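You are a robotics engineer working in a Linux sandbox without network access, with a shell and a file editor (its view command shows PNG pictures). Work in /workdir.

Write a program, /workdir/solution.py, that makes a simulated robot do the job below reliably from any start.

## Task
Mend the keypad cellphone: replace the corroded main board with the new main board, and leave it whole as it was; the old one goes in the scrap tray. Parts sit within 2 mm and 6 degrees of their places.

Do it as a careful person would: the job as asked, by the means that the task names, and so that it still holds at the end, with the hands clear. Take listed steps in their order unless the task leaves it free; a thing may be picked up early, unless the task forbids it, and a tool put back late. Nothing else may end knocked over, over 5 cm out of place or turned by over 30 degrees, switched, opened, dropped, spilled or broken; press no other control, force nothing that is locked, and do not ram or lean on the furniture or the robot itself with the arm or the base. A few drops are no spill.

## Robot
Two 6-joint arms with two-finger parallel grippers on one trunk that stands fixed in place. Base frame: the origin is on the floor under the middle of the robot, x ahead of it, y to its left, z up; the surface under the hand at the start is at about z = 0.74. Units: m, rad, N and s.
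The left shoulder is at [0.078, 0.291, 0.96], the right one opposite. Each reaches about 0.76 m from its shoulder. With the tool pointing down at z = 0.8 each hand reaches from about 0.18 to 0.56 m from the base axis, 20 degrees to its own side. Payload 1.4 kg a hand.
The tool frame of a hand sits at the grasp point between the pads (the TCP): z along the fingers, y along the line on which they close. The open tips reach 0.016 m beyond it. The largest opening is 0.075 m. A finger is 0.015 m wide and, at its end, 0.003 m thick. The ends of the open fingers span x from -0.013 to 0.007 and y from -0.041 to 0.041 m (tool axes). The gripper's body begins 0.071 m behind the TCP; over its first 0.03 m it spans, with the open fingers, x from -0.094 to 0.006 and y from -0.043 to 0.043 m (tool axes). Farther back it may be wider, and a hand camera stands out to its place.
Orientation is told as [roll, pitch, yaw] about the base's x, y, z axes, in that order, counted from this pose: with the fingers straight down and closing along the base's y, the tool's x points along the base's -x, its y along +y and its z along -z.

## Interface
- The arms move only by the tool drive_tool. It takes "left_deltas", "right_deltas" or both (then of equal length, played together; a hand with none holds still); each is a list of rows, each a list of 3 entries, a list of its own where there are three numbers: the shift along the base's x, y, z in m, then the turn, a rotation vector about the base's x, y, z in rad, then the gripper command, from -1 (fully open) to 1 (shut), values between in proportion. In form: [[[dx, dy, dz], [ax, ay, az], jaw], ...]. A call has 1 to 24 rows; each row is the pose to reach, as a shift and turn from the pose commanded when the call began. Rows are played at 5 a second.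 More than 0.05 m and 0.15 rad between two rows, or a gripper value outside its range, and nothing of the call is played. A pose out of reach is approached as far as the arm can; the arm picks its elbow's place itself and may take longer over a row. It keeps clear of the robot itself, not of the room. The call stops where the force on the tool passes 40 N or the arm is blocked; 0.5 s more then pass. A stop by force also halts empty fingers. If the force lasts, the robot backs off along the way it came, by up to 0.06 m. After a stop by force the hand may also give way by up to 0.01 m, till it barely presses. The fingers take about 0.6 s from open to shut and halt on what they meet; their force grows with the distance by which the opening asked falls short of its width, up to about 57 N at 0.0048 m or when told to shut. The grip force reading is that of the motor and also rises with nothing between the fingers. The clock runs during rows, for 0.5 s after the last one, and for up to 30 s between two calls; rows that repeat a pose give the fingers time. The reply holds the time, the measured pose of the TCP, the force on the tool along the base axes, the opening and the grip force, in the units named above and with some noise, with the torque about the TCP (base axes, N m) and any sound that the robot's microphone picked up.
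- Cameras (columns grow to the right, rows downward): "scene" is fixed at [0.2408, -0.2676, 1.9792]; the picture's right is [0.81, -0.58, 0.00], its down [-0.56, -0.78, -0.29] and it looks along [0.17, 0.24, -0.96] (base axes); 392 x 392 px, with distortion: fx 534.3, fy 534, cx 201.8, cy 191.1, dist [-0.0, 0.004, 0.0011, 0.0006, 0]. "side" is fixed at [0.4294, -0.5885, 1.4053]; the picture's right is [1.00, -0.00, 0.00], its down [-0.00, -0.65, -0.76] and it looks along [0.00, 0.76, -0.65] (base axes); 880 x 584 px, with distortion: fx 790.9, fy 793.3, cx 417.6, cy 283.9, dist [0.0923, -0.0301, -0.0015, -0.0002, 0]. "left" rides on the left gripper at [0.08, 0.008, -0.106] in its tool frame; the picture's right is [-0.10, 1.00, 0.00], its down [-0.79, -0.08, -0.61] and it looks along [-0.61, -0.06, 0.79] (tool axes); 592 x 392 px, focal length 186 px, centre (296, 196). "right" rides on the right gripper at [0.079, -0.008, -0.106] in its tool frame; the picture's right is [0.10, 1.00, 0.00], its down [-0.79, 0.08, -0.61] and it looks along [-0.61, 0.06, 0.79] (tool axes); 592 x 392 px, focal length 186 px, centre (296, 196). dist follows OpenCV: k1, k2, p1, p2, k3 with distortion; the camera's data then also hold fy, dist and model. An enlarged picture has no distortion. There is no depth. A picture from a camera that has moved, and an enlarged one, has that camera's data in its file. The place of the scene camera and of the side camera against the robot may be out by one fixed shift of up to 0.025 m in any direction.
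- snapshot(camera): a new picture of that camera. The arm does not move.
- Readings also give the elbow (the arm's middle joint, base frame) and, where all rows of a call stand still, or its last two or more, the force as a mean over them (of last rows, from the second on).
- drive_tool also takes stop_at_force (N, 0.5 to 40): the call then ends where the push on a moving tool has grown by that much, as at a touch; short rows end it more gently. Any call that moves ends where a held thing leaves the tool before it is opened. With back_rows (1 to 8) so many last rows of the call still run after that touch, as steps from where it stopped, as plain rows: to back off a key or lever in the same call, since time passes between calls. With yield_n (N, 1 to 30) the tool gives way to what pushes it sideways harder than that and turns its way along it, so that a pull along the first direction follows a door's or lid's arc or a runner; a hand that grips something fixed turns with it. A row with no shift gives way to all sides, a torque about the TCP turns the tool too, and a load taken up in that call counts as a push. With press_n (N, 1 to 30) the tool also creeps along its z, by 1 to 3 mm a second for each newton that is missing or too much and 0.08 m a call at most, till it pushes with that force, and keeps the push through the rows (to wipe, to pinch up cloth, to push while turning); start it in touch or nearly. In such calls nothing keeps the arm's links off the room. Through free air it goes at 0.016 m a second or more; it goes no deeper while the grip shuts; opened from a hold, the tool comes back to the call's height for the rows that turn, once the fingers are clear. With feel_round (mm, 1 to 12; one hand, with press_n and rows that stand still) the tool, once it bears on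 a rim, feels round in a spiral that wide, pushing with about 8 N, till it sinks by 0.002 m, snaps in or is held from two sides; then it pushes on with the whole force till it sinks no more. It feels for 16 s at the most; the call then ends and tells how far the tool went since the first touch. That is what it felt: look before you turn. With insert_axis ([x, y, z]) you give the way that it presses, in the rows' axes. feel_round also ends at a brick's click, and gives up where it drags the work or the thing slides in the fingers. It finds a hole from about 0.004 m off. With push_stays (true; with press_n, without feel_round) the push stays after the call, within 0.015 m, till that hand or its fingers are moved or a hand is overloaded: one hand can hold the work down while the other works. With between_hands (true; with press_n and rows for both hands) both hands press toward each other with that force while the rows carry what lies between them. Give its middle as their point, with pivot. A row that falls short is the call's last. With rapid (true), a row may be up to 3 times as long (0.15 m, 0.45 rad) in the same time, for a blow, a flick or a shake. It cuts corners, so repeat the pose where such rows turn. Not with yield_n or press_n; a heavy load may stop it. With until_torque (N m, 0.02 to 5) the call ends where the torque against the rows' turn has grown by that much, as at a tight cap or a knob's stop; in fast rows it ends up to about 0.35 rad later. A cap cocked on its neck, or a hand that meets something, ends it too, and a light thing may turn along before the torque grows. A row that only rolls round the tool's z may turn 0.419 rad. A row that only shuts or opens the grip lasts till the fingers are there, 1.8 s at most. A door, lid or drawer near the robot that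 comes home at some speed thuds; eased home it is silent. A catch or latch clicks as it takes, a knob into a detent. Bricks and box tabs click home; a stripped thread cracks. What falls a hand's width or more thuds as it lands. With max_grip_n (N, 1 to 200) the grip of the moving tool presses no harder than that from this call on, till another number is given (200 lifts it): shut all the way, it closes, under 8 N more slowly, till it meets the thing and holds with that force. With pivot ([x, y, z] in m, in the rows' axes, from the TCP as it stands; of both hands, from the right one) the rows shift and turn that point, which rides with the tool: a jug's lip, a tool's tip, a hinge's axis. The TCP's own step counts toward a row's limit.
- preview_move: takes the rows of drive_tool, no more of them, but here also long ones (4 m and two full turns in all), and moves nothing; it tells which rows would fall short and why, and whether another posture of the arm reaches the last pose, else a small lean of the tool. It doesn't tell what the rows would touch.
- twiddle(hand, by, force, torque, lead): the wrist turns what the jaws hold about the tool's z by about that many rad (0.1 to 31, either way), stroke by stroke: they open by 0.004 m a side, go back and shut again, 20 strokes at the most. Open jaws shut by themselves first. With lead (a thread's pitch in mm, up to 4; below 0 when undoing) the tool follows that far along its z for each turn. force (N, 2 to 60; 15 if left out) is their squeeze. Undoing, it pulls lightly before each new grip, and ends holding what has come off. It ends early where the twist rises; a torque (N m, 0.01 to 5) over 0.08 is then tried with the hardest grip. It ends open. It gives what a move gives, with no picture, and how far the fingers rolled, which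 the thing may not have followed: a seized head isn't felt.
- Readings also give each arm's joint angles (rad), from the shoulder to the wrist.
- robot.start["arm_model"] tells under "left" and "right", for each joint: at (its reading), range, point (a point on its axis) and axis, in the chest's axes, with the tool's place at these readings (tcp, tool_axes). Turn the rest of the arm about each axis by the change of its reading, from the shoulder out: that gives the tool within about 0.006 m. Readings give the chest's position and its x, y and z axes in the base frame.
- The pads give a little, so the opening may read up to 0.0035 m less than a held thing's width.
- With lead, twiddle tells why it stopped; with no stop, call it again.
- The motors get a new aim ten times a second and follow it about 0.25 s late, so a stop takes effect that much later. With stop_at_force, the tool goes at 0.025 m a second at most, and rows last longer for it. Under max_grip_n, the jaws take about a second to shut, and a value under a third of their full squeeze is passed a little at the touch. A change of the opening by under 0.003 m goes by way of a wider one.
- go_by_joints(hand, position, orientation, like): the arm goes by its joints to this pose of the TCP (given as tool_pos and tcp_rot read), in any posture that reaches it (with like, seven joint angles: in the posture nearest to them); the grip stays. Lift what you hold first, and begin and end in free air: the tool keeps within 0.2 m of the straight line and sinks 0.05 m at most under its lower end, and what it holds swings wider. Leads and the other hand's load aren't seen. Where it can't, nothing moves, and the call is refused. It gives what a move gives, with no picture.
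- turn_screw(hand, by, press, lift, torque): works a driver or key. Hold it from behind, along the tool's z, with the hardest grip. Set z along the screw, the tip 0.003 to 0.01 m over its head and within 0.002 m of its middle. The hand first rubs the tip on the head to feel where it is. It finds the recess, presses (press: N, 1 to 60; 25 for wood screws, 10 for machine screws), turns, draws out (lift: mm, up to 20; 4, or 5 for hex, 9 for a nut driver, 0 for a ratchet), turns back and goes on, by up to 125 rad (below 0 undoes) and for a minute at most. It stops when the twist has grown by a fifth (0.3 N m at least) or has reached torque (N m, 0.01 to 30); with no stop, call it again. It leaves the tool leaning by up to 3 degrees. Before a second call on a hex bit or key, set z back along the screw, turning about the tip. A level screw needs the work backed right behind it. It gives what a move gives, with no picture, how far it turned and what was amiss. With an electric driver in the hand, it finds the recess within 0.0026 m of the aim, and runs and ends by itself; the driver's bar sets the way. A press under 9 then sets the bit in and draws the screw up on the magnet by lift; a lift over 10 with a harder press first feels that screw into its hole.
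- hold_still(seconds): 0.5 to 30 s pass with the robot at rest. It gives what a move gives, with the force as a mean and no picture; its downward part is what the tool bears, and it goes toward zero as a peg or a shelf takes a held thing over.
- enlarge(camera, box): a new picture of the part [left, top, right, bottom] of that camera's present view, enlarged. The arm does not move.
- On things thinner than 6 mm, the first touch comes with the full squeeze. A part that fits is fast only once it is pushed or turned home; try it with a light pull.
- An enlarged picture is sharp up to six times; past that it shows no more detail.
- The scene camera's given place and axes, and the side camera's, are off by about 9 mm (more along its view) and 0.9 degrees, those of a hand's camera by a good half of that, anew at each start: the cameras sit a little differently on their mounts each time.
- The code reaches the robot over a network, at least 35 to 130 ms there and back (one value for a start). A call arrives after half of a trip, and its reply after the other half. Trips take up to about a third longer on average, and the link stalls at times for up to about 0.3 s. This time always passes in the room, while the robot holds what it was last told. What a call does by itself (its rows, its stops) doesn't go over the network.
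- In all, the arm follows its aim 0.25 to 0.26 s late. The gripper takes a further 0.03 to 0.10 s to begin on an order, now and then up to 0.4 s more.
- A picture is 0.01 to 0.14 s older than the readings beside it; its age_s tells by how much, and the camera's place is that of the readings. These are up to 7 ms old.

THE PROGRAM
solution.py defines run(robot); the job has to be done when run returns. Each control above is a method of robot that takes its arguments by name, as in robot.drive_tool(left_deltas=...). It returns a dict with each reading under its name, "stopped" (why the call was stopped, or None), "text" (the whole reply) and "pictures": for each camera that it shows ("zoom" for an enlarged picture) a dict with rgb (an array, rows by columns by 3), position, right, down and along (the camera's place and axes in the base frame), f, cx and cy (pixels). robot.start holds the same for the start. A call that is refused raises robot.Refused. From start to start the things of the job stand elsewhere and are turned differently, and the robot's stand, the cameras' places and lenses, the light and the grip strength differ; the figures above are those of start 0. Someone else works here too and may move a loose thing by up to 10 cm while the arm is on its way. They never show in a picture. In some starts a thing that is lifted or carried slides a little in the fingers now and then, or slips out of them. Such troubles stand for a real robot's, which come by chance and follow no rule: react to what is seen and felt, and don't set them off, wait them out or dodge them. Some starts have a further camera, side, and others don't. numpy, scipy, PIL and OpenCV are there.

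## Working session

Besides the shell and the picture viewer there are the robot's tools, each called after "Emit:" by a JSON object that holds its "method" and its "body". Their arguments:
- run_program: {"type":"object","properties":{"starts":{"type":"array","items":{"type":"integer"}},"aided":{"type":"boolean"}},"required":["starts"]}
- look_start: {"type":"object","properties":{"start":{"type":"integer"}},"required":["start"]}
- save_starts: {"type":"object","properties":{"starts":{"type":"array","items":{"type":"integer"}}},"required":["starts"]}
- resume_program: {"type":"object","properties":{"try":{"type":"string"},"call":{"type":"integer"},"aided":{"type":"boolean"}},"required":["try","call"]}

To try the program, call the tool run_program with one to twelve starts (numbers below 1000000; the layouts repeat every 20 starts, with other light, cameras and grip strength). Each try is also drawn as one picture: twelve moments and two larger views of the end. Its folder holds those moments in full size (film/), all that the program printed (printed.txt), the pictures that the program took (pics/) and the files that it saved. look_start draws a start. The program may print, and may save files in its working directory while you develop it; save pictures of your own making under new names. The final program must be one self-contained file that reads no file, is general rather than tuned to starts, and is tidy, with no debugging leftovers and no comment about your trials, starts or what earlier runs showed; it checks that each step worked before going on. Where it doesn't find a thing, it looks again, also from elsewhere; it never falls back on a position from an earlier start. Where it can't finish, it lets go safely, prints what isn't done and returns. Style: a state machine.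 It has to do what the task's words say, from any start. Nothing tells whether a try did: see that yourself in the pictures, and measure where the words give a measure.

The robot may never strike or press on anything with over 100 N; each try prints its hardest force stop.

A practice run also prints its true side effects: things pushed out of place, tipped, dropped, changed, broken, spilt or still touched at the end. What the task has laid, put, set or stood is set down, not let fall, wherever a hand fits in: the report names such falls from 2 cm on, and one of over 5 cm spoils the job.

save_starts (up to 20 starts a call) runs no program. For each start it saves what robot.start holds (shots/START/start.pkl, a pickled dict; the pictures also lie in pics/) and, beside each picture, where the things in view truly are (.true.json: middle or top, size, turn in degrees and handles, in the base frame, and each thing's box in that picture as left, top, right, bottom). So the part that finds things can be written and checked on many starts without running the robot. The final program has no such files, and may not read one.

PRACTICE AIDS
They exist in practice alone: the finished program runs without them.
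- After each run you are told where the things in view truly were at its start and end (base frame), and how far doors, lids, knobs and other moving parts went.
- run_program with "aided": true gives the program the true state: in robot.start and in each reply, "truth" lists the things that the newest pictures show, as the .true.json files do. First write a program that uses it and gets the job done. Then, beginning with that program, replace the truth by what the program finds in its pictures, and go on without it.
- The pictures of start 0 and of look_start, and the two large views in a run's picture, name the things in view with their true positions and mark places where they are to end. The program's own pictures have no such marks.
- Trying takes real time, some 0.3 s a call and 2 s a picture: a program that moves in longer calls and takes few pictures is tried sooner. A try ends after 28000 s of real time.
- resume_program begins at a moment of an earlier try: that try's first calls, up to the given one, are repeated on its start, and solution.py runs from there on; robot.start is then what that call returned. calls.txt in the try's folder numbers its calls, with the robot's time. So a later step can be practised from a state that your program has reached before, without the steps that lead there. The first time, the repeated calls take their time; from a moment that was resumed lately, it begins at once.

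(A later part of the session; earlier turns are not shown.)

```bash
cd /workdir/dev; cat p1_base.py p2a_model.py p3_vision.py
```

```text
"""Replace the corroded main board of a keypad phone.

All lengths are in mm and all poses are 4 x 4 matrices. A part's own frame has x across the phone, y toward
its camera end and z up from the part's underside. Parts are located by fitting edge models to pictures of the
hand cameras, and the hands are steered by what those cameras see.
"""
from collections import Counter, namedtuple

import cv2
import numpy as np
from scipy.spatial.transform import Rotation

X, Y, Z = np.eye(3)
DOWN = np.diag([-1.0, 1.0, -1.0, 1.0])
TABLE_HEIGHT = 745.0
SAFE_HEIGHT = 58.0
LEAFLET_FOOT = 135.0
TRUNK_FRONT = 158.0
CAMERA_BODY = np.array([80.0, 0.0, -106.0])


# ---------------------------------------------------------------- poses

def shift(x=0.0, y=0.0, z=0.0):
    pose = np.eye(4)
    pose[:3, 3] = x, y, z
    return pose


def spin(vector):
    pose = np.eye(4)
    pose[:3, :3] = cv2.Rodrigues(np.asarray(vector, float))[0]
    return pose


def turn(axis, degrees):
    return spin(axis * np.radians(degrees))


def inv(pose):
    out = np.eye(4)
    out[:3, :3] = pose[:3, :3].T
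    out[:3, 3] = -pose[:3, :3].T @ pose[:3, 3]
    return out


def moved(pose, points):
    return np.asarray(points, float) @ pose[:3, :3].T + pose[:3, 3]


def rotvec(pose):
    return Rotation.from_matrix(pose[:3, :3]).as_rotvec()


def twist(pose):
    """The pose as a shift in mm and a rotation vector in degrees."""
    return np.r_[pose[:3, 3], np.degrees(rotvec(pose))]


def untwist(six):
    return shift(*six[:3]) @ spin(np.radians(six[3:]))


def heading(pose):
    return np.degrees(np.arctan2(pose[1, 0], pose[0, 0]))


def tilt(pose):
    return np.degrees(np.arccos(np.clip(pose[2, 2], -1, 1)))


def levelled(pose):
    return shift(*pose[:3, 3]) @ turn(Z, heading(pose))


def norm(vector):
    return float(np.linalg.norm(vector))


# ---------------------------------------------------------------- edge models

LIGHT = np.array([1, 1, 1]) / 3
DARK = -LIGHT
ORANGE = np.array([0.7, 0, -0.7])
BLUE = -ORANGE
GREEN = np.array([-0.45, 1.3, -0.85])
RED = np.array([0.6, -1.25, 0.65])


def rectangle(width, length, x=0.0, y=0.0, corner=0.0):
    """Counter-clockwise outline, with rounded corners if asked."""
    points = []
    for quarter, (sx, sy) in enumerate([(1, 1), (-1, 1), (-1, -1), (1, -1)]):
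        for angle in np.radians(90 * quarter + np.linspace(0, 90, 4 if corner else 1)):
            points.append([x + sx * (width / 2 - corner) + corner * np.cos(angle),
                           y + sy * (length / 2 - corner) + corner * np.sin(angle)])
    return np.array(points)


def oval(width, length, x=0.0, y=0.0, sides=12):
    angles = np.linspace(0, 2 * np.pi, sides, endpoint=False)
    return np.c_[x + width / 2 * np.cos(angles), y + length / 2 * np.sin(angles)]


class Model:
    """Points on the visible edges of a thing, and boxes that hide what lies behind them.

    Each point has its edge's direction, the direction out of the face, and the colour by which the face
    stands out from its surroundings.
    """
    PRINT, TOP, FOOT = 0, 1, -1

    def __init__(self, name, size, step):
        self.name, self.size, self.step = name, np.array(size, float), step
        self.rows, self.boxes = np.zeros((0, 14)), []

    points = property(lambda self: self.rows[:, 0:3])
    tangents = property(lambda self: self.rows[:, 3:6])
    outward = property(lambda self: self.rows[:, 6:9])
    colours = property(lambda self: self.rows[:, 9:12])
    kinds = property(lambda self: self.rows[:, 12])
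    bevels = property(lambda self: self.rows[:, 13])

    def corners(self, pose, margin=0.0):
        half = self.size[:2] / 2 + margin
        return moved(pose, [[*half * (x, y), z] for x in (1, -1) for y in (1, -1) for z in (0, self.size[2])])

    def edge(self, a, b, out, colour, kind=PRINT, bevel=0.0, step=None):
        a, b = np.array(a, float), np.array(b, float)
        count = max(1, round(norm(b - a) / (step or self.step)))
        points = a + np.outer((np.arange(count) + 0.5) / count, b - a) - bevel * (out + kind * Z)
        rest = np.tile(np.r_[(b - a) / norm(b - a), out, colour, kind, bevel], (count, 1))
        self.rows = np.vstack([self.rows, np.c_[points, rest]])

    def path(self, corners, z, colour, kind=PRINT, bevel=0.0, step=None):
        """Level edges through the corners, with the face on their left."""
        corners = np.c_[corners, np.full(len(corners), z)]
        for a, b in zip(corners, corners[1:]):
            self.edge(a, b, np.cross(b - a, Z) / norm(b - a), colour, kind, bevel, step)

    def patch(self, outline, z, colour, kind=PRINT, bevel=0.0, step=None):
        self.path(np.vstack([outline, outline[:1]]), z, colour, kind, bevel, step)

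    def hide(self, outline, low, high):
        self.boxes.append((np.r_[outline.min(axis=0), low], np.r_[outline.max(axis=0), high]))

    def solid(self, outline, low, high, colour, bevel=0.0, foot=None):
        """An upright prism: its top rim shows where the wall is turned away, its foot where the wall is seen."""
        self.patch(outline, high, colour, self.TOP, bevel)
        if foot is not None:
            self.patch(outline, low, foot, self.FOOT, bevel)
        self.hide(outline, low, high)

    def carrying(self, loads):
        """This model together with others that sit on it, each given with its shift."""
        whole = Model(self.name, self.size, self.step)
        whole.rows, whole.boxes = self.rows, list(self.boxes)
        for load, offset in loads:
            whole.rows = np.vstack([whole.rows, load.rows + np.r_[offset, np.zeros(11)]])
            whole.boxes += [(low + offset, high + offset) for low, high in load.boxes]
        return whole

# ---------------------------------------------------------------- vision

class Picture:
    """A white-balanced picture and its projection; points are given in the camera's frame."""

    def __init__(self, shot, gains=None):
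        rgb = np.asarray(shot["rgb"], np.float32)
        self.gains = self.balance(rgb) if gains is None else gains
        self.rgb = rgb * self.gains
        self.height, self.width = rgb.shape[:2]
        self.f = float(shot["f"])
        self.centre = np.array([shot["cx"], shot["cy"]], float) - 0.5
        self.pose = shift(*np.asarray(shot["position"]) * 1000)
        axes = np.column_stack([shot["right"], shot["down"], shot["along"]])
        self.pose[:3, :3] = Rotation.from_matrix(axes).as_matrix()

    @staticmethod
    def balance(rgb):
        pixels = rgb[::3, ::3].reshape(-1, 3)
        top = pixels.max(axis=1)
        grey = pixels[(top - pixels.min(axis=1) < 0.27 * top) & (top > 70) & (top < 250)]
        if len(grey) < 100:
            return np.ones(3, np.float32)
        return (1 / np.median(grey / grey.mean(axis=1, keepdims=True), axis=0)).astype(np.float32)

    def project(self, points):
        return self.centre + self.f * points[..., :2] / np.maximum(points[..., 2:], 1.0)

    def rays(self, pixels):
        flat = (np.asarray(pixels, float) - self.centre) / self.f
        return np.concatenate([flat, np.ones(flat.shape[:-1] + (1,))], axis=-1)

    def holds(self, pixels, margin=3):
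        return np.all((pixels > margin) & (pixels < np.array([self.width, self.height]) - 1 - margin), axis=-1)

    def sample(self, pixels, image=None):
        grid = pixels.reshape(pixels.shape[0], -1, 2).astype(np.float32)
        image = self.rgb if image is None else image
        values = cv2.remap(image, grid, None, cv2.INTER_LINEAR, borderMode=cv2.BORDER_REPLICATE)
        return values.reshape(pixels.shape[:-1] + image.shape[2:])


def behind(points, pose, boxes, margin):
    """Which points the boxes of a thing at this pose hide from the camera."""
    eye = inv(pose)[:3, 3]
    rays = moved(inv(pose), points) - eye
    rays[np.abs(rays) < 1e-9] = 1e-9
    hidden = np.zeros(len(points), bool)
    for low, high in boxes:
        pad = np.maximum(margin, (low - high) / 2 + 0.05)
        a, b = (low - pad - eye) / rays, (high + pad - eye) / rays
        enter, leave = np.minimum(a, b).max(axis=1), np.maximum(a, b).min(axis=1)
        hidden |= (enter < leave) & (enter > 0) & (enter < 1 - 2.0 / np.linalg.norm(rays, axis=1))
    return hidden


def within(points, hull):
    """Which points the camera sees inside the convex hull of other points."""
    flat = points[:, :2] / points[:, 2:]
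    ring = cv2.convexHull((hull[:, :2] / hull[:, 2:]).astype(np.float32))[:, 0]
    sides = np.roll(ring, -1, axis=0) - ring
    offsets = flat[:, None] - ring
    cross = sides[:, 0] * offsets[..., 1] - sides[:, 1] * offsets[..., 0]
    return (cross >= 0).all(axis=1) | (cross <= 0).all(axis=1)


class Screen:
    """What stands in the camera's way: convex hulls, and other things as (pose, model)."""

    def __init__(self, hulls=(), things=()):
        self.hulls, self.things = list(hulls), list(things)

    def hides(self, points):
        hidden = np.zeros(len(points), bool)
        for hull in self.hulls:
            hidden |= within(points, hull)
        for pose, model in self.things:
            hidden |= behind(points, pose, model.boxes, np.array([1.0, 1.0, -2.0]))
        return hidden


def outline_of(model, pose, screen):
    """Edge points that show at this pose: their numbers, places, tangents and normals across the line of sight."""
    rotation = pose[:3, :3].T
    points, tangents = moved(pose, model.points), model.tangents @ rotation
    across = np.cross(tangents, points)
    across /= np.linalg.norm(across, axis=1, keepdims=True) + 1e-9
    away = np.sum(model.outward @ rotation * points, axis=1) / np.linalg.norm(points, axis=1)
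    side = model.outward + model.kinds[:, None] * Z
    across *= np.sign(np.sum(across * (side @ rotation), axis=1))[:, None]
    points = points + across * model.bevels[:, None]
    shown = (points[:, 2] > 25) & (model.kinds * away > -0.02)
    shown &= ~behind(points, pose, model.boxes, -0.5) & ~screen.hides(points)
    return np.flatnonzero(shown), points[shown], tangents[shown], across[shown]


def directions(picture, points, tangents, across):
    """Pixels of edge points, with the edges' unit tangents and outward normals in the picture."""
    pixels = picture.project(points)
    along = picture.project(points + 0.1 * tangents) - pixels
    along /= np.linalg.norm(along, axis=1, keepdims=True) + 1e-9
    normal = along[:, ::-1] * [1, -1]
    normal *= np.sign(np.sum(normal * (picture.project(points + 0.1 * across) - pixels), axis=1))[:, None]
    return pixels, along, normal


def find_edges(picture, pixels, along, normal, colours, reach):
    """Offsets along the normals of the three strongest steps of the right colour (NaN where there is none)."""
    offsets = np.arange(-np.ceil(reach) - 3, np.ceil(reach) + 3.1, 0.5)
    grid = (pixels[:, None, None] + offsets[:, None, None] * normal[:, None, None]
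            + np.arange(-2, 3)[:, None] * along[:, None, None])
    profile = picture.sample(grid).mean(axis=2)
    value = cv2.GaussianBlur(np.einsum("nkc,nc->nk", profile, colours), (7, 1), 1.2)
    step = value[:, :-4] - value[:, 4:]
    strength = step / (cv2.blur(profile.mean(axis=2), (9, 1))[:, 2:-2] + 25)
    peak = (step[:, 1:-1] > step[:, :-2]) & (step[:, 1:-1] >= step[:, 2:])
    strength = np.where(peak, strength[:, 1:-1], 0)
    best = np.argsort(-strength, axis=1)[:, :3]
    row = np.arange(len(pixels))[:, None]
    before, at, after = step[row, best], step[row, best + 1], step[row, best + 2]
    found = offsets[best + 3] + 0.25 * (before - after) / np.minimum(before - 2 * at + after, -1e-6)
    strength = strength[row, best]
    return np.where((strength > 0.05) & (strength > 0.4 * strength[:, :1]), found, np.nan)


class Fit:
    """A thing's pose in the camera's frame, with the number of edge points in view and the share that agrees."""

    def __init__(self, pose, seen=0, support=0.0):
        self.pose, self.seen, self.support = pose, seen, support
        self.count = count = round(seen * support)
        self.merit = self.support * count ** 0.5
        self.good = self.support > 0.6 and count > 45
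        self.plausible = self.support > 0.4 and count > 25


def measure(pictures, model, pose, screen, reach):
    """Lines of sight to the edges found near the model, each looked for in the sharpest picture that holds it."""
    index, points, tangents, across = outline_of(model, pose, screen)
    normals, (scale, lengths) = np.full((len(index), 3, 3), np.nan), np.zeros((2, len(index)))
    for picture in sorted(pictures, key=lambda p: -p.f):
        pixels, along, normal = directions(picture, points, tangents, across)
        use = picture.holds(pixels, 5) & (scale == 0)
        if not use.any():
            continue
        scale[use] = picture.f / points[use, 2]
        lengths[use] = np.linalg.norm(picture.project(points + tangents) - pixels, axis=1)[use]
        pixels, along, normal = pixels[use], along[use], normal[use]
        offsets = find_edges(picture, pixels, along, normal, model.colours[index[use]],
                             max(1.5, reach * np.median(scale[use])))
        found = pixels[:, None] + offsets[..., None] * normal[:, None]
        planes = np.cross(picture.rays(found), picture.rays(found + along[:, None]))
        planes /= np.linalg.norm(planes, axis=2, keepdims=True)
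        normals[use] = planes * np.sign(np.einsum("nkc,nc->nk", planes, across[use]))[..., None]
    seen = scale > 0
    return index[seen], normals[seen], 0.1 + 0.3 / scale[seen], lengths[seen]


def misses(model, pose, index, normals):
    """For each edge point, the nearest of its lines of sight and the distance from it in mm."""
    gaps = np.einsum("nkc,nc->nk", normals, moved(pose, model.points[index])) + model.bevels[index, None]
    gaps = np.nan_to_num(gaps, nan=1e3)
    row, nearest = np.arange(len(index)), np.abs(gaps).argmin(axis=1)
    return np.nan_to_num(normals[row, nearest]), gaps[row, nearest]


def refine(pictures, model, pose, screen, doubt, reaches=(3.0, 1.5, 0.8), prior=None):
    """Pull the model onto the edges, held toward the prior pose by its doubt (mm and degrees in its own axes)."""
    prior = pose if prior is None else prior
    stiffness = np.diag(1 / np.square(np.asarray(doubt, float)))
    for reach in reaches:
        index, normals, noise, lengths = measure(pictures, model, pose, screen, reach)
        if len(index) < 12:
            return Fit(pose)
        for width in np.geomspace(1.3 * reach, 0.4 * reach, 6):
            normal, gap = misses(model, pose, index, normals)
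            weight = np.clip(1 - (gap / np.maximum(width, 2.5 * noise)) ** 2, 0, 1) ** 2 / (3 * noise) ** 2
            local = normal @ pose[:3, :3]
            slope = np.c_[local, np.radians(np.cross(model.points[index], local))]
            pull = slope.T @ (weight * gap) + stiffness @ twist(inv(prior) @ pose)
            pose = pose @ untwist(-np.linalg.solve(slope.T * weight @ slope + stiffness, pull))
    agree = np.abs(misses(model, pose, index, normals)[1]) < 1.5 * noise
    return Fit(pose, len(agree), np.average(agree, weights=lengths))


def search(picture, model, pose, screen, radius, angle, keep=4, grain=1.5):
    """Best places for the model among shifts and turns in its own plane, as (score, pose)."""
    level = np.median(model.points[:, 2])
    eye = inv(pose)[:3, 3]
    index = outline_of(model, pose, Screen())[0] if angle < 45 else np.flatnonzero(model.kinds >= 0)
    index = index[np.hypot(*model.points[index, :2].T) < norm(model.size)]
    index = index[::1 + len(index) // 260]
    if len(index) < 12 or eye[2] < model.size[2] + 3:
        return []
    span, pad = int(radius / grain), int(0.75 * norm(model.size) / grain)
    ticks = np.arange(-span - pad, span + pad + 1) * grain
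    fine = np.repeat(ticks, 2) + np.tile([-0.25, 0.25], len(ticks)) * grain
    ground = moved(pose, np.dstack([*np.meshgrid(fine, fine), np.full((len(fine),) * 2, level)]))
    blur = max(0.3, 0.2 * grain * picture.f / norm(eye))
    plan = picture.sample(picture.project(ground), cv2.GaussianBlur(picture.rgb, (0, 0), blur))
    plan = cv2.GaussianBlur(cv2.resize(plan, (len(ticks),) * 2, interpolation=cv2.INTER_AREA), (0, 0), 0.7)
    ground = ground[::2, ::2].reshape(-1, 3)
    free = picture.holds(picture.project(ground)) & (ground[:, 2] > 25)
    free[free] = ~screen.hides(ground[free])
    free = free.reshape(plan.shape[:2]).astype(np.float32)
    slopes = [slope / (plan.mean(axis=2, keepdims=True) + 25) for slope in np.gradient(plan, axis=(1, 0))]
    maps, scored = {}, []
    pitch = np.degrees(1.3 * grain / np.percentile(np.hypot(*model.points[index, :2].T), 80))
    for degrees in np.arange(-(angle // pitch), angle // pitch + 1) * pitch:
        points = moved(turn(Z, degrees), model.points[index])
        points = eye + (points - eye) * ((level - eye[2]) / (points[:, 2] - eye[2]))[:, None]
        cells = np.rint(points[:, :2] / grain).astype(int) + pad
        outward = moved(turn(Z, degrees), model.outward[index])
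        sectors = np.rint(np.arctan2(outward[:, 1], outward[:, 0]) * 8 / np.pi).astype(int) % 16
        total, count = np.zeros((2, 2 * span + 1, 2 * span + 1), np.float32)
        for (x, y), sector, colour in zip(cells, sectors, model.colours[index]):
            if 0 <= x <= 2 * pad and 0 <= y <= 2 * pad:
                key = (sector, *colour)
                if key not in maps:
                    drop = -(slopes[0] * np.cos(sector * np.pi / 8) + slopes[1] * np.sin(sector * np.pi / 8))
                    maps[key] = np.clip(drop @ colour / 0.08, -0.3, 1).astype(np.float32) * free
                window = np.s_[y:y + 2 * span + 1, x:x + 2 * span + 1]
                total += maps[key][window]
                count += free[window]
        score = total / (count + 0.25 * len(index))
        peaks = np.argwhere(score == cv2.dilate(score, np.ones((3, 3))))
        for y, x in peaks[np.argsort(-score[tuple(peaks.T)])[:keep]]:
            scored.append((float(score[y, x]), (np.array([x, y]) - span) * grain, degrees))
    best = []
    for score, offset, degrees in sorted(scored, key=lambda item: -item[0]):
        if all(norm(offset - other) > 2.5 * grain or abs(degrees - turned) > 3.5 * pitch for _, other, turned in best):
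            best.append((score, offset, degrees))
        if len(best) == keep:
            break
    return [(score, pose @ shift(*offset) @ turn(Z, degrees)) for score, offset, degrees in best]


def locate(pictures, model, guesses, screen, doubt, radius, angle, grain=1.5, keep=4, likely=None):
    """Search round each guessed pose and refine the best places; the likely pose wins where they are no better."""
    found = [hit for guess in guesses for hit in search(pictures[0], model, guess, screen, radius, angle, keep, grain)]
    starts = [guesses[0] if likely is None else likely] + [hit[1] for hit in sorted(found, key=lambda h: -h[0])[:keep]]
    fits = [refine(pictures, model, start, screen, doubt, (2 * grain, 1.5 * grain, 1.5, 0.8)) for start in starts]
    return max(fits, key=lambda fit: fit.merit + 0.3 * (fit is fits[0]))
```

```bash
cd /workdir/dev; cat p4_arm.py; cat s2.py; cat x7.py; cat dbg.py
```

```text
# ---------------------------------------------------------------- arms

class Trouble(Exception):
    """A step did not work."""


class Arm:
    """Kinematics of one arm in the base frame."""
    JOINTS = [0, 1, 3, 4, 5, 6]
    STIFFNESS = np.array([80, 80, 80, 10, 10, 10]) * 1000.0
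    ELBOW, STRAIGHT, LEAST_BEND = 2, 0.24, 0.42

    def __init__(self, start, side):
        model = start["arm_model"][side]
        chest = shift(*np.array(start["chest position"]) * 1000)
        chest[:3, :3] = np.array(start["chest axes"]).T
        self.rest = np.array(model["at"])[self.JOINTS]
        self.low, self.high = np.array(model["range"])[self.JOINTS].T
        self.low[self.ELBOW] = self.LEAST_BEND
        self.points = moved(chest, np.array(model["point"])[self.JOINTS] * 1000)
        self.axes = np.array(model["axis"])[self.JOINTS] @ chest[:3, :3].T
        self.axes /= np.linalg.norm(self.axes, axis=1, keepdims=True)
        tool = shift(*np.array(model["tcp"]) * 1000)
        tool[:3, :3] = Rotation.from_matrix(np.array(model["tool_axes"]).T).as_matrix()
        self.tool = chest @ tool

    def forward(self, angles):
        """The tool's pose and its Jacobian."""
        chain, points, axes = np.eye(4), [], []
        for point, axis, angle in zip(self.points, self.axes, angles - self.rest):
            points.append(moved(chain, point))
            axes.append(chain[:3, :3] @ axis)
            chain = chain @ shift(*point) @ spin(axis * angle) @ shift(*-point)
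        pose = chain @ self.tool
        return pose, np.c_[np.cross(axes, pose[:3, 3] - np.array(points)), axes].T

    def solve(self, pose):
        """The joint angles that come nearest to a pose with the elbow bent, and by how much they miss it."""
        angles, scale = self.rest.copy(), np.r_[1, 1, 1, 300, 300, 300]
        for _ in range(20):
            now, jacobian = self.forward(angles)
            error = gap(now, pose) * scale
            if norm(error) < 0.5:
                break
            jacobian = jacobian * scale[:, None]
            slope = jacobian.T @ error
            jacobian[:, (angles <= self.low) & (slope < 0) | (angles >= self.high) & (slope > 0)] = 0
            step = np.linalg.solve(jacobian.T @ jacobian + 100 * np.eye(6), jacobian.T @ error)
            angles = np.clip(angles + step / max(1, norm(step) / 0.4), self.low, self.high)
        return angles, norm(error)

    def room(self, pose):
        """How far the joints stay from their ends and the arm from its full stretch; below 0 if out of reach."""
        angles, miss = self.solve(pose)
        stretch = 3 - 3 * np.cos((angles[self.ELBOW] - self.STRAIGHT) / 2)
        return float(min(*(angles - self.low), *(self.high - angles), stretch)) if miss < 0.5 else -1.0


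def gap(now, goal):
    """Shift and rotation vector (rad) from one pose to another, along the axes that both are given in."""
    return np.r_[goal[:3, 3] - now[:3, 3], rotvec(goal @ inv(now))]


class Camera:
    """A camera of the robot. Its eye is its pose in the bench frame, once that is known."""
    eye = None

    def __init__(self, robot, name):
        self.robot, self.name = robot, name
        self.wide = Picture(robot.start["pictures"][name])

    def fingers(self):
        return []

    def snapshot(self):
        return Picture(self.robot.snapshot(camera=self.name)["pictures"][self.name], self.wide.gains)

    def enlarge(self, pixels):
        """An enlarged picture that holds these pixels of the whole view."""
        size = np.array([self.wide.width, self.wide.height])
        pixels = np.clip(pixels, 0, size)
        half = size * np.clip(np.max(np.ptp(pixels, axis=0) / size), 1 / 6, 1) / 2
        middle = np.clip((pixels.min(axis=0) + pixels.max(axis=0)) / 2, half, size - half)
        box = [int(edge) for edge in np.r_[middle - half, middle + half]]
        return Picture(self.robot.enlarge(camera=self.name, box=box)["pictures"]["zoom"], self.wide.gains)

    def close_up(self, points):
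        """An enlarged picture that holds these points of the bench frame."""
        return self.enlarge(self.wide.project(moved(inv(self.eye), points)))


class Hand(Camera):
    """One hand with its camera. Poses are those of the tool in the bench frame, as corrected by the camera."""
    TIP = np.array([[4.7, 0, 16], [-4.7, 0, 14.9]])
    FINGERTIP = np.array([[4.7, 0, 16], [-4.7, 0, 15], [4.7, 3, 15], [-4.7, 3, 15], [-14, 5, 3], [5, 5, 3]])
    FINGER = np.array([[8, -1.5, 18], [8, 5, 18], [-7, -1.5, 17], [-18, -1.5, 2], [8, 10, -11], [-50, -1.5, -50],
                       [15, -1.5, -60], [15, 32, -60]])
    BODY = np.array([[x, y, z] for x in (10, -95) for y in (-75, 75) for z in (-58, -105)])
    WRIST = np.c_[oval(130, 130, sides=8), np.full(8, -200)]

    def __init__(self, robot, name):
        super().__init__(robot, name)
        self.reply, self.arm = robot.start, Arm(robot.start, name)
        self.home = shift(230, 330 if name == "left" else -330, 990) @ DOWN
        self.mount = inv(self.reading()) @ self.wide.pose
        self.bench, self.offset, self.lean = np.eye(4), np.zeros(3), np.eye(4)
        self.lag, self.jaw, self.sounds, self.roamed = np.zeros(6), -1.0, "", np.inf
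        self.calibrated = self.registered = self.parked = False

    def reading(self):
        pose = shift(*np.array(self.reply[self.name + "_tool_pos"]) * 1000)
        pose[:3, :3] = Rotation.from_euler("xyz", self.reply[self.name + "_tcp_rot"]).as_matrix()
        return pose @ DOWN

    @property
    def opening(self):
        return self.reply[self.name + "_grip_width"] * 1000

    @property
    def angles(self):
        return np.array(self.reply[self.name + "_joint angles"])[Arm.JOINTS]

    @property
    def pose(self):
        read = inv(self.bench) @ self.reading()
        pose = self.lean @ read
        pose[:3, 3] = read[:3, 3] + self.offset
        return pose

    @property
    def eye(self):
        return self.pose @ self.mount

    @property
    def tip_height(self):
        return moved(self.pose, self.TIP)[:, 2].min()

    def as_read(self, pose):
        """What the readings will say when the tool is at this pose."""
        read = inv(self.lean) @ pose
        read[:3, 3] = pose[:3, 3] - self.offset
        return self.bench @ read

    def correct(self, eye):
        """Take this as the camera's true pose."""
        pose, read = eye @ inv(self.mount), inv(self.bench) @ self.reading()
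        self.offset = pose[:3, 3] - read[:3, 3]
        self.lean, self.roamed = spin(rotvec(pose @ inv(read))), 0.0

    def room(self, pose):
        return self.arm.room(self.as_read(pose))

    def play(self, changes, **options):
        """Play shifts and turns in base axes from the commanded pose; tells whether they ran to their end."""
        before = self.reading()
        rows = [[(change[:3] / 1000).tolist(), change[3:].tolist(), self.jaw] for change in changes]
        self.reply = self.robot.drive_tool(**{self.name + "_deltas": rows}, **options)
        self.sounds += " ".join(line for line in self.reply["text"].splitlines() if line.startswith("heard"))
        self.lag = np.zeros(6) if self.reply["stopped"] else self.lag + changes[-1] - gap(before, self.reading())
        self.roamed += norm(changes[-1] * [1, 1, 1, 300, 300, 300])
        return not self.reply["stopped"]

    def drive(self, change, stride=25.0):
        """Move the commanded pose by a shift and turn in base axes."""
        count = max(1, norm(change[:3]) / stride, norm(change[3:]) / 0.1)
        calls = int(np.ceil(count / 24))
        count = int(np.ceil(count / calls))
        return all(self.play(np.outer(np.arange(1, count + 1) / (count * calls), change)) for _ in range(calls))

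    def travel(self, target, gain=1.0, stride=25.0):
        """Move toward a pose as it is read. The arm is never stretched, and a long turn goes the wrist's way round."""
        angles, miss = self.arm.solve(target)
        if miss > 12:
            raise Trouble(f"the {self.name} hand can't reach so far")
        if miss > 0.5:
            target = self.arm.forward(angles)[0]
        if abs(angles[-1] - self.angles[-1]) > 1.6:
            halfway = self.arm.forward((angles + self.angles) / 2)[0]
            halfway[:3, 3] = (target + self.reading())[:3, 3] / 2
            self.drive(gap(self.reading(), halfway), stride)
        return self.drive(gain * gap(self.reading(), target), stride)

    def step(self, goal, gain=1.0, stride=25.0):
        self.parked = False
        return self.travel(self.as_read(goal), gain, stride)

    def near(self, goal, within):
        """Whether the tool is this near to a pose across the bench, in height and in degrees."""
        error = gap(self.pose, goal)
        return bool(np.all(np.array([norm(error[:2]), abs(error[2]), np.degrees(norm(error[3:]))]) < within))

    def go(self, goal, within=(4, 3, 2), tries=5, stride=25.0):
        """The soft arm stops short, so what is left is commanded again until the tool is near enough."""
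        for attempt in range(tries):
            if self.near(goal, within) or not self.step(goal, 0.75 if attempt else 1.0, stride):
                break
        return self.near(goal, within)

    def push(self, depth):
        """Move the commanded pose straight down; the soft arm then presses on what stops it."""
        return self.drive(np.r_[0, 0, -depth, 0, 0, 0], 3.0)

    def unload(self):
        """Take back some of what the commanded pose lies below the tool, so that the tool sinks no further."""
        height = self.pose[2, 3]
        for _ in range(3):
            if self.pose[2, 3] < height + 0.4:
                self.push(-1)

    def press(self, depth):
        """Push down by so much and take the push back."""
        way = np.linspace(0, depth, 9)[1:]
        return self.play(np.outer(np.r_[way, depth, depth, depth, way[-2::-2], 0], [0, 0, -1, 0, 0, 0]))

    def bear(self, force=(0, 0, 0), torque=(0, 0, 0)):
        """Strain the soft joints so that the tool bears on what stops it with this much more force (N) and
        torque (N mm) than when its lag was last cleared."""
        wrench = np.r_[self.bench[:3, :3] @ force, self.bench[:3, :3] @ torque]
        jacobian = self.arm.forward(self.angles)[1]
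        return self.drive(jacobian @ (jacobian.T @ wrench / Arm.STIFFNESS) - self.lag, 4.0)

    def touch_down(self, limit):
        """Sink until the hand no longer follows; tells whether it met something within the limit."""
        start = self.pose[2, 3]
        self.push(4)
        self.lag = np.zeros(6)
        while start - self.pose[2, 3] < limit:
            if not self.push(3) or self.lag[2] < -8:
                self.push(self.lag[2] + 3)
                return True
        return False

    def set_jaw(self, opening, **options):
        self.jaw = float(np.clip(1 - opening / 37.5, -1, 1))
        self.play(np.zeros((1, 6)), **options)

    def rise(self, height):
        """Go straight up until the fingertips are at least this high."""
        if self.tip_height < height - 4:
            self.go(shift(z=height - self.tip_height) @ self.pose, (8, 4, 4), 4, 12.0)

    def park(self):
        if not self.parked:
            self.rise(SAFE_HEIGHT)
            if self.angles[Arm.ELBOW] > Arm.STRAIGHT + 0.05:
                self.travel(self.home)
            else:
                self.reply = self.robot.go_by_joints(
                    hand=self.name, position=(self.home[:3, 3] / 1000).tolist(), orientation=[0, 0, 0],
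                    like=self.robot.start[self.name + "_joint angles"])
            self.parked, self.roamed = True, np.inf

    def fingers(self):
        """Convex hulls of the gripper in the camera's frame."""
        hulls = [(self.FINGER + [0, self.opening / 2, 0]) * [1, side, 1] for side in (1, -1)] + [self.BODY]
        return [moved(inv(self.mount), hull) for hull in hulls]

    def calibrate(self, support):
        """Find where the camera really sits, from the open fingertips in its picture."""
        self.set_jaw(75)
        model, guess = finger_model(self.opening), inv(self.mount)
        tips = [[x, y, z] for x in (-20, 15) for y in (-58, 58) for z in (-20, 30)]
        fit = find_fingers(self.enlarge(self.wide.project(moved(guess, tips))), model, guess)
        if fit.support > support and fit.count > 60:
            self.mount, self.calibrated = inv(fit.pose), True
        return self.calibrated


def find_fingers(picture, model, guess):
    """Try the fingers' outline at all likely places of the camera and refine the best."""
    smooth = cv2.GaussianBlur(picture.rgb.mean(axis=2), (0, 0), 4)
    slopes = np.dstack(np.gradient(smooth, axis=(1, 0))) / (smooth[..., None] + 25)
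    _, points, tangents, across = outline_of(model, guess, Screen())
    normal = directions(picture, points, tangents, across)[2]
    side, depth = np.arange(-14, 14.1, 1.0), np.arange(-27, 27.1, 3.0)
    shifts = np.stack(np.meshgrid(side, side, depth), axis=-1).reshape(-1, 3)
    match = np.sum(picture.sample(picture.project(points + shifts[:, None]), slopes) * normal, axis=2)
    best = shifts[np.argsort(-np.clip(match, -0.01, 0.03).sum(axis=1))[:4]]
    fits = [refine([picture], model, shift(*offset) @ guess, Screen(), (9, 9, 9, 1, 0.5, 1), (2, 1, 0.6))
            for offset in best]
    return max(fits, key=lambda fit: fit.count)
# first registrations, scored anew with the screen taken from the fitted view
from rp import *
exec(open('p5_world.py').read())
out=[]
for run in sys.argv[1:]:
  for d in sorted(glob.glob('/workdir/runs/'+run)):
    R=Run(os.path.basename(d))
    for r in [r for r in R.rec if r['model']=='reg' and r['args'][1]==55][:2]:
        w=World(); view=r['guesses'][0]; w.lying={BENCH:np.eye(4)}
        back={v:k for k,v in dict(cover=0).items()}
        for p,m in r['things']: w.lying[FRAME if m in('frame','bare') else MOD[m]]=inv(view)@p
        w.missing={k:v for k,v in w.missing.items() if k not in w.lying}
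        model=w.bare_bench()
        sc=Screen(r['hulls'],[(r['pose']@inv(view)@p,MOD[m]) for p,m in r['things']])
        f=refine(R.pics(r),model,r['pose'],sc,np.array([1,1,1,.3,.3,.3])*12,(1.5,0.8),view)
        out.append((round(r['support'],2),round(f.support,2),f.count,os.path.basename(d)[-3:],round(norm(twist(inv(f.pose)@r['pose'])[:3]),1)))
for o in sorted(out)[:14]: print(o)
print(np.mean([o[0] for o in out]),np.mean([o[1] for o in out]),min(o[1] for o in out))

# experiment: the fixed cameras find neither tray nor new board until the cover is off
_sc=World.scan
def _sc2(w,c,t,m):
    if not isinstance(c,Hand) and t in w.missing and t in (TRAY,NEW): return False
    return _sc(w,c,t,m)
World.scan=_sc2


# ---- dev logging
import time as _t
np.set_printoptions(precision=1,suppress=True,linewidth=220)
_T={'t':0,'n':0}
def _wrap(cls,name,after):
    f=getattr(cls,name)
    def g(*a,**k):
        r=f(*a,**k); after(r,*a,**k); return r
    g.__name__=name; setattr(cls,name,g)
_locate=locate
_last={}
_rec=[]
def locate(pictures,model,guesses,screen,*a):
    f=_locate(pictures,model,guesses,screen,*a); _last[FRAME if model.name==FRAME.name else BENCH if model.name==BENCH.name else model]=f
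    _rec.append(dict(n=_T['n'],pics=[(p.seq,p.gains) for p in pictures],model=_nm(model),guesses=guesses,hulls=screen.hulls,things=[(p,_nm(m)) for p,m in screen.things],args=a,pose=f.pose,support=f.support,count=f.count))
    return f
_register=World.register
def _reg2(w,hand,pictures,radius):
    view,screen,ro=inv(hand.eye),w.screen(hand,BENCH),hand.roamed
    f=_register(w,hand,pictures,radius)
    _rec.append(dict(n=_T['n'],pics=[(p.seq,p.gains) for p in pictures],model='reg',guesses=[view],hulls=screen.hulls,things=[(p,_nm(m)) for p,m in screen.things],args=(ro,radius),pose=f.pose,support=f.support,count=f.count))
    return f
World.register=_reg2
_T['p']=0
def _seq(r,*a,**k): r.seq=_T['p']; _T['p']+=1
_wrap(Camera,'snapshot',_seq); _wrap(Camera,'enlarge',_seq)
def _nm(m): return 'bench' if m.name==BENCH.name else ('frame' if len(m.boxes)>3 else 'bare') if m.name==FRAME.name and m is not FRAME else {COVER:'cover',FRAME:'frame',OLD:'old',NEW:'new',TRAY:'tray',BATTERY:'bat',SPEAKER:'spk'}[m]
def _look(r,w,hand,thing,radius=6):
    b,f=_last.pop('reg',Fit(0)),_last[thing]
    ref=w.seat(thing) if thing in HANDLING and norm(w[thing][:2,3])<(70 if thing in RIDERS else 40) else np.eye(4)
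    print(f"  #{_T['n']} look {_nm(thing)} b{b.support:.2f}/{b.count} p{f.support:.2f}/{f.count}",twist(inv(ref)@w[thing]),'tool',moved(inv(w[thing])@hand.pose,Hand.TIP.mean(0)),f'lag {hand.lag[2]:.0f} Fz',hand.reply[hand.name+'_contact_force'][2],'' if r.good else 'NOT SEEN')
_wrap(World,'look',_look)
def _reg(r,w,hand,p,rad):
    _last['reg']=r
_wrap(World,'register',_reg)
_wrap(World,'muster',lambda r,w,h: print(f"  #{_T['n']} muster {[_nm(m) for m in r]}",[f"{_last[m].support:.2f}/{_last[m].count}" for m in RIDERS if m in _last],''))
_wrap(Repair,'check_below',lambda r,s: print(f"  #{_T['n']} below",[f"{_last[m].support:.2f}/{_last[m].count}" for m in {FRAME: (NEW,), COVER: (FRAME, *RIDERS)}.get(s.part, ())]))
_wrap(World,'scan',lambda r,w,c,t,m: print(f"  #{_T['n']} scan {c.name} {_nm(t)} {r} {_last[t].support:.2f}/{_last[t].count}",twist(w[t])))
def _play(r,h,ch,**k):
    _T['t']=h.reply['time_s']
    x=[x for x in h.reply['text'].split('\n') if not x.startswith(('left_','right_','time_s','chest')) and 'allow a turn' not in x and x.strip()]
    if x: print(f"  #{_T['n']} >",h.name,str(x)[:260],'F',h.reply[h.name+'_contact_force'])
_wrap(Hand,'play',_play)
_wrap(Hand,'bear',lambda r,h,f=0,t=0: print('  bear',np.round(f,1),np.round(t)))
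_wrap(Hand,'calibrate',lambda r,h,q: print('  calibrate',h.name,r,h.mount[:3,3],f"{_last['f'].support:.2f}/{_last['f'].count}"))
_ff=find_fingers
def find_fingers(*a):
    _last['f']=_ff(*a); return _last['f']
_wrap(Repair,'acquaint',lambda r,s,h: print('  bench',twist(h.bench),'offset',h.offset,'lean',twist(h.lean)[3:],f'{_last["reg"].support:.2f}/{_last["reg"].count}'))
_wrap(Repair,'plan',lambda r,s,p,*a,**k: r and print('  plan',s.hand.name,f'yaw {heading(s.grasp@DOWN):.0f} pitch {tilt(s.grasp@DOWN):.0f} room',[round(s.hand.room(q@s.grasp),2) for q in p],s.slack,round(moved(s.grasp,Hand.TIP)[:,2].min()-HANDLING[s.part].handle[2],1)))
for _n in 'begin seek drag approach reach grip carry set_down fit settle press release inspect_tray recover finish give_up'.split():
    def _mk(n,f):
        def g(s):
            _states[_T['n'],n]=_dump(s)
            print(f"#{_T['n']} t={_T['t']:.0f} {n.upper()}",_nm(s.part) if s.part else '',s.purpose or ''); return f(s)
        g.__name__=n; return g
    setattr(Repair,_n,_mk(_n,getattr(Repair,_n)))
_states={}
_ALL=dict(bench=BENCH,cover=COVER,frame=FRAME,old=OLD,new=NEW,tray=TRAY,bat=BATTERY,spk=SPEAKER)
import pickle,io
class _P(pickle.Pickler):
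    def persistent_id(s,o):
        if isinstance(o,Model): return _nm(o)
        if isinstance(o,_Count): return 'robot'
        if isinstance(o,Picture): return 'pic'
        if isinstance(o,dict) and 'text' in o: return 'reply'
        if isinstance(o,Camera): return 'cam:'+o.name
def _dump(s):
    b=io.BytesIO(); cams=s.hands+s.world.overseers
    _P(b).dump((dict(vars(s),world=None),vars(s.world),{c.name:{k:v for k,v in vars(c).items() if k not in('arm','wide')} for c in cams},{c.name:(c.wide.gains,c.wide.f,c.wide.centre,c.wide.width,c.wide.height) for c in cams})); return b.getvalue()
def _load(robot,blob):
    cams={n:(Hand if n in('left','right') else Camera).__new__(Hand if n in('left','right') else Camera) for n in('left','right','scene','side')}
    class U(pickle.Unpickler):
        def persistent_load(s,p): return _ALL[p] if p in _ALL else cams[p[4:]] if p[:4]=='cam:' else dict(robot=robot,reply=robot.start).get(p)
    a,w,c,pics=U(io.BytesIO(blob)).load()
    s=Repair.__new__(Repair); vars(s).update(a); s.world=World(); vars(s.world).update(w)
    for k,v in dict(tries=0,failures=Counter(),yaw=90,fallen=set()).items(): vars(s).setdefault(k,v)
    for n in c:
        cams[n].roamed=0
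        vars(cams[n]).update(c[n]); p=cams[n].wide=Picture.__new__(Picture); p.gains,p.f,p.centre,p.width,p.height=pics[n]
        if n in('left','right'): cams[n].arm=Arm(_START,n)
    return s
_RESUME=None
class _Count:
    def __init__(s,r): s._r=r; s.start=r.start; s.Refused=r.Refused
    def __getattr__(s,n):
        def f(**k):
            r=getattr(s._r,n)(**k); _T['n']+=1; return r
        return f
_print=print; _log=[]
def print(*a): _log.append(' '.join(str(x) for x in a))
def run(robot):
    try:
        if _RESUME:
            s=_load(_Count(robot),_RESUME[1]); s.begin=getattr(s,_RESUME[0]); s.run()
        else: Repair(_Count(robot)).run()
    finally:
        pickle.dump(_rec,open('rec.pkl','wb')); pickle.dump(_states,open('states.pkl','wb'))
        if not _RESUME: pickle.dump({k:robot.start[k] for k in('arm_model','chest position','chest axes')},open('start.pkl','wb'))
        open('log.txt','w').write('\n'.join(_log)+'\n')
        _print('\n'.join(l[:60] for l in _log if not l.startswith(('#','  ','SLIP')) and 'slipped' not in l)[-200:])
```

```bash
cd /workdir/dev; sed -n 1,330p p6_task.py
```

```text
# ---------------------------------------------------------------- the job

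WAITING_SPOTS = [shift(-110, 0, 7), shift(-190, 5), shift(-265, 5), shift(-190, -80), shift(135, 0, 7)]
SMALL_SPOTS = [shift(-85, -110), shift(-140, -110), shift(0, -120), shift(85, -110)]
# The later spots in the tray are for an arm near the end of its reach; on the last, the near end touches down first.
TRAY_SPOTS = [shift(-4, -6, 4), shift(-4, -11, 4) @ turn(Z, -14), shift(-4, -9, 13.2) @ turn(Z, -14) @ turn(X, 9)]
YAW_COSTS = {90: 0, 0: 3, -90: 30, 180: 30}


def grasp_pose(part, yaw, pitch):
    """The tool's pose in the part's frame, with the lowest corner of the fingertips at the handle's height."""
    pose = turn(Z, yaw) @ turn(Y, -pitch) @ DOWN
    tip = moved(pose, Hand.TIP)
    pose[:3, 3] = np.array(HANDLING[part].handle) - [*tip.mean(axis=0)[:2], tip[:, 2].min()]
    return pose


class Repair:
    """The state machine: each state is a method that returns the next state."""
    SETBACKS, ROUNDS = 16, 80

    def __init__(self, robot):
        self.robot, self.world = robot, World()
        self.hands = [Hand(robot, "left"), Hand(robot, "right")]
        self.hand = self.part = self.purpose = self.place = self.grasp = None
        self.yaw = self.width = self.slack = self.setbacks = self.rounds = self.drags = self.tries = 0
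        self.clicked, self.checked, self.fallen, self.unsure = set(), set(), set(), list(self.world.missing)
        self.deeper, self.failures = Counter(), Counter()

    def run(self):
        state = self.begin
        while state:
            try:
                state = state()
            except (Trouble, self.robot.Refused) as trouble:
                print(f"{state.__name__}: {trouble}")
                self.setbacks += 1
                self.failures[self.part, self.hand, self.yaw] += state in (self.approach, self.reach, self.grip)
                state = None if state == self.give_up else self.recover

    # planning

    def hindrance(self, part, place):
        """The topmost loose part that has fallen, or lies on this one or on the place that it is to go to."""
        world, order = self.world, list(HANDLING)
        for other in order:
            if other in (part, OLD) or other in self.checked or other not in world.lying:
                continue
            if other in self.fallen and part not in self.fallen:
                return other
            higher = (world[other] - world[part])[2, 3] > (-3 if order.index(other) < order.index(part) else 3)
            if higher and part not in self.fallen and overlap(part, world[part], other, world[other]):
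                if part is not FRAME or other not in RIDERS:
                    return other
            elif place is not None and overlap(part, place, other, world[other], 3):
                return other
        return None

    def free_spots(self, part):
        """Places where a part can wait with room for the fingers. The rests are kept for flat parts, and the
        corroded board may go back into the phone, which both hands reach."""
        world = self.world
        spots = [spot for spot in WAITING_SPOTS if part is not COVER or spot[2, 3] == 0]
        if part is OLD:
            spots.insert(0, HANDLING[OLD].seat)
        return [spot for spot in (SMALL_SPOTS if part in RIDERS else spots) if not any(
            overlap(part, spot, other, world[other], 14) for other in world.lying if other not in (part, BENCH))]

    def places(self):
        """Where the part may go, the best place first."""
        if self.purpose == "clear":
            return self.free_spots(self.part)
        if self.purpose == "fit":
            return [self.world.seat(self.part)]
        return [self.world[TRAY] @ spot for spot in TRAY_SPOTS]

    def room(self, hand, tool):
        """The arm's room at a pose of the tool; below 0 where the camera or the gripper would hit something."""
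        camera, body = moved(tool, CAMERA_BODY), moved(tool, Hand.BODY)
        clear = (camera[2] - 20 > self.world.top(camera, 25, self.part)
                 and np.all(body[:, 1] < LEAFLET_FOOT + 0.3 * body[:, 2])
                 and moved(hand.as_read(tool), np.vstack([Hand.BODY, Hand.WRIST]))[:, 0].min() > TRUNK_FRONT)
        return hand.room(tool) if clear else -1.0

    def finger_room(self, place, yaw):
        """How much wider than the part the fingers can open without landing on something else, and how much above
        the handle they have to stay for that."""
        part, handling = self.part, HANDLING[self.part]
        for above in np.arange(0, (part.size[2] - handling.handle[2]) / 2, 2.5):
            tool = place @ shift(z=above) @ grasp_pose(part, yaw, 0)
            for slack in (12, 8):
                tips = [moved(tool, (corner + [0, (handling.widths[yaw] + slack) / 2, 0]) * [1, side, 1])
                        for side in (1, -1) for corner in Hand.FINGERTIP]
                if all(self.world.top(tip, 0.5, part) < tip[2] + 0.5 for tip in tips):
                    return slack, above
        return 0, 0

    def plan(self, places, least=0.025, gripping=True):
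        """Choose the hand and grasp that serve the part at all these places with at least so much room. Upright
        fingers are best, but a stretched arm is jerky."""
        part, options = self.part, []
        if tilt(places[0]) > 2:
            places = [*places, levelled(places[0])]
        for yaw in HANDLING[part].widths:
            slack, above = self.finger_room(places[0], yaw) if gripping else (12, 0)
            for hand in self.hands if slack else ():
                cost = YAW_COSTS[yaw] + 2 * (12 - slack) + 4 * above + 8 * self.failures[part, hand, yaw]
                options += [(cost + abs(pitch), hand, yaw, pitch, slack, above) for pitch in range(-18, 58, 3)]
        lowest = np.inf
        for cost, hand, yaw, pitch, slack, above in sorted(options, key=lambda option: option[0]):
            room, grasp = np.inf if cost < lowest else -1, shift(z=above) @ grasp_pose(part, yaw, pitch)
            for tool in [shift(z=lift) @ place @ grasp for place in places for lift in (0, 32)]:
                room = min(room, self.room(hand, tool)) if room > least else room
            cost += 26 * max(0, 1 - room / 0.22)
            if room > least and cost < lowest:
                self.hand, self.yaw, self.grasp, self.slack, lowest = hand, yaw, grasp, slack, cost
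                self.width = HANDLING[part].widths[yaw]
        return lowest < np.inf

    def plan_move(self):
        """Choose a place and a grasp. A part that lies too far round is first turned part of the way, and one that
        leaves no room for the fingers is first dragged into the open."""
        part, start = self.part, self.world[self.part]
        for least in (0.1, 0.025):
            for self.place in self.places():
                if self.plan([start, self.place], least):
                    return
        self.purpose = "clear"
        for share in (0, 0.5):
            for spot in self.free_spots(part):
                self.place = spot @ turn(Z, share * heading(start))
                if misfit(part, start, self.place)[0] > 25 and self.plan([start, self.place]):
                    return
        self.purpose = "drag"
        if not self.plan([levelled(start)], gripping=False):
            raise Trouble(f"no hand reaches the {part.name}")

    # looking

    def acquaint(self, hand):
        """Calibrate a hand's camera and find the holder with it, from well above the phone."""
        for point, support in (((-20, -60), 0.8), ((40, -70), 0.74), ((-40, -90), 0.68), ((0, -40), 0.6)):
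            self.overlook(hand, point)
            if not (hand.calibrated or hand.calibrate(support)):
                continue
            if self.world.register(hand, [hand.snapshot(), hand.close_up(BENCH.corners(np.eye(4), 35))], 55).good:
                for other in self.hands:
                    if not other.registered:
                        other.offset = hand.offset
                hand.registered = True
                return
        raise Trouble(f"the {hand.name} camera doesn't make out its fingers and the holder")

    def overlook(self, hand, point):
        """Take a hand high over a point, or as near to it as the arm allows; tells whether it can."""
        views = [shift(point[0], point[1] - back, 105) @ turn(Z, 90) @ turn(Y, -pitch) @ DOWN
                 for back in (0, 50, 100) for pitch in range(0, 45, 5)]
        view = next((view for view in views if self.room(hand, view) > 0.05), None)
        if view is not None:
            self.park_hands(but=hand)
            hand.rise(SAFE_HEIGHT)
            hand.go(view, (10, 10, 5), 2)
        return view is not None

    def park_hands(self, but=None):
        for hand in self.hands:
            if hand is not but:
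                hand.park()

    def survey(self, hand, thing, spot):
        """Search for a thing with a hand high over a spot."""
        if not hand.registered:
            self.acquaint(hand)
        if not self.overlook(hand, spot - (0, 40)):
            return False
        self.world.register(hand, [hand.snapshot()], 12)
        return self.world.scan(hand, thing, spot)

    def find(self, thing):
        """Locate a thing from where the hand is, then from higher up, then with the fixed cameras, and at last with
        each hand over its side of the mat."""
        world, hand = self.world, self.hand
        middle = world[thing][:2, 3]
        if not hand.parked:
            fit = world.look(hand, thing, 12)
            if fit.good and fit.support > 0.7 or world.scan(hand, thing, middle):
                return True
        spots = [middle, world[FRAME][:2, 3]] if thing in RIDERS else [middle]
        if hand.registered and any(self.survey(hand, thing, spot) for spot in spots):
            return True
        self.park_hands()
        if any(world.scan(camera, thing, spot) for spot in (middle, *MAT_AREAS) for camera in world.overseers):
            return True
        left, right = self.hands
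        return any(self.survey(right if spot[0] > 0 else left, thing, spot) for spot in MAT_AREAS)

    def fitted(self):
        part = self.part
        return self.purpose == "fit" and self.world.in_seat(part) and (part in self.clicked or part not in LATCHING)

    def holding(self):
        return self.world.held is not None and abs(self.hand.opening - self.width) < 3.5

    def check_hold(self):
        if not self.holding():
            raise Trouble(f"the {self.part.name} slipped out of the fingers")

    def watch_held(self):
        """Locate the held part, which may have slid in the fingers; only one that is to be fitted has to be seen."""
        self.check_hold()
        seen = any(self.world.look(self.hand, self.part, radius).good for radius in (6, 16))
        if self.purpose == "fit" and not seen:
            raise Trouble(f"the {self.part.name} isn't seen in the fingers")

    def check_below(self):
        """Make sure that what the held part is to cover is still in its seat."""
        world, hand = self.world, self.hand
        for part in BELOW.get(self.part, ()):
            fit = world.glimpse(hand, [hand.close_up(part.corners(world[part], 10))], part, world[part], 5)
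            raised = fit.good and misfit(part, hand.eye @ fit.pose, world[part])[2] > 3
            if raised or fit.seen > 30 and fit.support < 0.35:
                self.doubt_below(f"the {part.name} isn't in its seat")

    def doubt_below(self, reason):
        """Break off, and have what lies under the held part looked at again."""
        self.checked -= set(BELOW.get(self.part, ()))
        raise Trouble(reason)

    # moving

    def hoist(self):
        """Raise the held part straight up until all of it clears everything; tells whether it got there."""
        hand, world, part = self.hand, self.world, self.part
        height = max(HANDLING[self.part].lift, world.top(world[part][:3, 3], 40, part) + 8)
        for _ in range(4):
            if part.corners(world[part])[:, 2].min() > height - 5:
                return True
            raised = levelled(world[part])
            raised[2, 3] = height
            hand.go(raised @ inv(world.grip), (5, 2.5, 2.5), 3, 5.0)
            self.watch_held()
        return False

    def over(self, place):
        """Carry the held part to over a place."""
        above = shift(z=HANDLING[self.part].lift - self.part.corners(place)[:, 2].min()) @ place
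        self.hand.go(above @ inv(self.world.grip), (4, 3, 2), 3, 18.0)

    def lower(self, place):
        """Set the held part on a place; tells whether it met the ground."""
        self.over(place)
        self.hand.go(shift(z=9) @ place @ inv(self.world.grip), (3, 3, 1.5), 3, 8.0)
        return self.holding() and self.hand.touch_down(25)

    def ease_in(self):
        """Push lightly on the held part, and where it rests on a rim pull it toward its seat ever harder until it
        slides. Tells how far it ends beside the seat, and whether it is in."""
        part, world = self.part, self.world
        pull, torque, last = 0.0, np.zeros(3), shift(z=1) @ world[part]
        for _ in range(20):
            beside, _, highest = misfit(part, world[part], self.place)
            if beside < 1.5 and highest < 3.0 or beside > 4.5:
                break
            way = (moved(self.place, HANDLING[part].handle) - moved(world[part], HANDLING[part].handle))[:2]
            motion, last = (world[part] - last)[:3, 3], world[part]
            if motion[2] < -0.8:
                pull, torque = 0.2 * norm(way), np.zeros(3)
            else:
                slid = norm(motion[:2])
                pull = np.clip(pull + (0.6 if slid < 0.3 else 0.3 * (norm(way) - slid)), 0, 4.5)
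                torque = np.clip(torque + 6000 * gap(world[part], self.place)[3:], -250, 250)
            self.hand.bear(np.r_[pull * way / (norm(way) + 1e-6), -1.8 - 0.3 * pull], torque)
            self.watch_held()
        return beside, beside < 1.5 and highest < 3.0

    def put_aside(self):
        """Set down what is held and take the hand up."""
        hand, world, part = self.hand, self.world, self.part
        if self.holding():
            hand.rise(hand.tip_height + HANDLING[part].lift + 8 - world[part][2, 3])
            spots = [spot for spot in self.free_spots(part) if self.room(hand, spot @ inv(world.grip)) > 0]
            if not (spots and self.lower(min(spots, key=lambda spot: norm((spot - world[part])[:2, 3])))):
                if self.holding():
                    hand.touch_down(70)
        if world.held:
            self.unsure.append(part)
            if self.holding():
                world.leave()
            else:
                world.lose()
                self.fallen.add(part)
        if not hand.parked:
            hand.set_jaw(max(hand.opening, self.width) + 12)
            hand.rise(SAFE_HEIGHT)

    # states

    def begin(self):
        """Take the hands out of the view and find the phone."""
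        self.park_hands()
        fixed = [Camera(self.robot, name) for name in ("scene", "side") if name in self.robot.start["pictures"]]
        bench = None
        for camera in fixed + self.hands:
            found = find_phone(camera) if camera in fixed or bench is None else None
            if found:
                bench = found[0] if bench is None else bench
                if camera in fixed:
                    camera.eye = found[1]
                    self.world.overseers.append(camera)
        if bench is None:
            raise Trouble("the phone isn't seen")
        for hand in self.hands:
            hand.bench = bench
        self.hand = self.hands[0]
        return self.decide

    def decide(self):
        """Choose the next part to move: whatever hinders the part that is due is cleared away first."""
        self.rounds += 1
        self.part = next((part for part in (OLD, *STACK) if part not in self.checked), None)
        if self.part is None:
            return self.finish
        if self.rounds > self.ROUNDS:
            return self.give_up
        if self.unsure or self.part in self.world.missing:
            self.part = self.unsure.pop() if self.unsure else self.part
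            return self.seek
        self.purpose = "scrap" if self.part is OLD else "fit"
```

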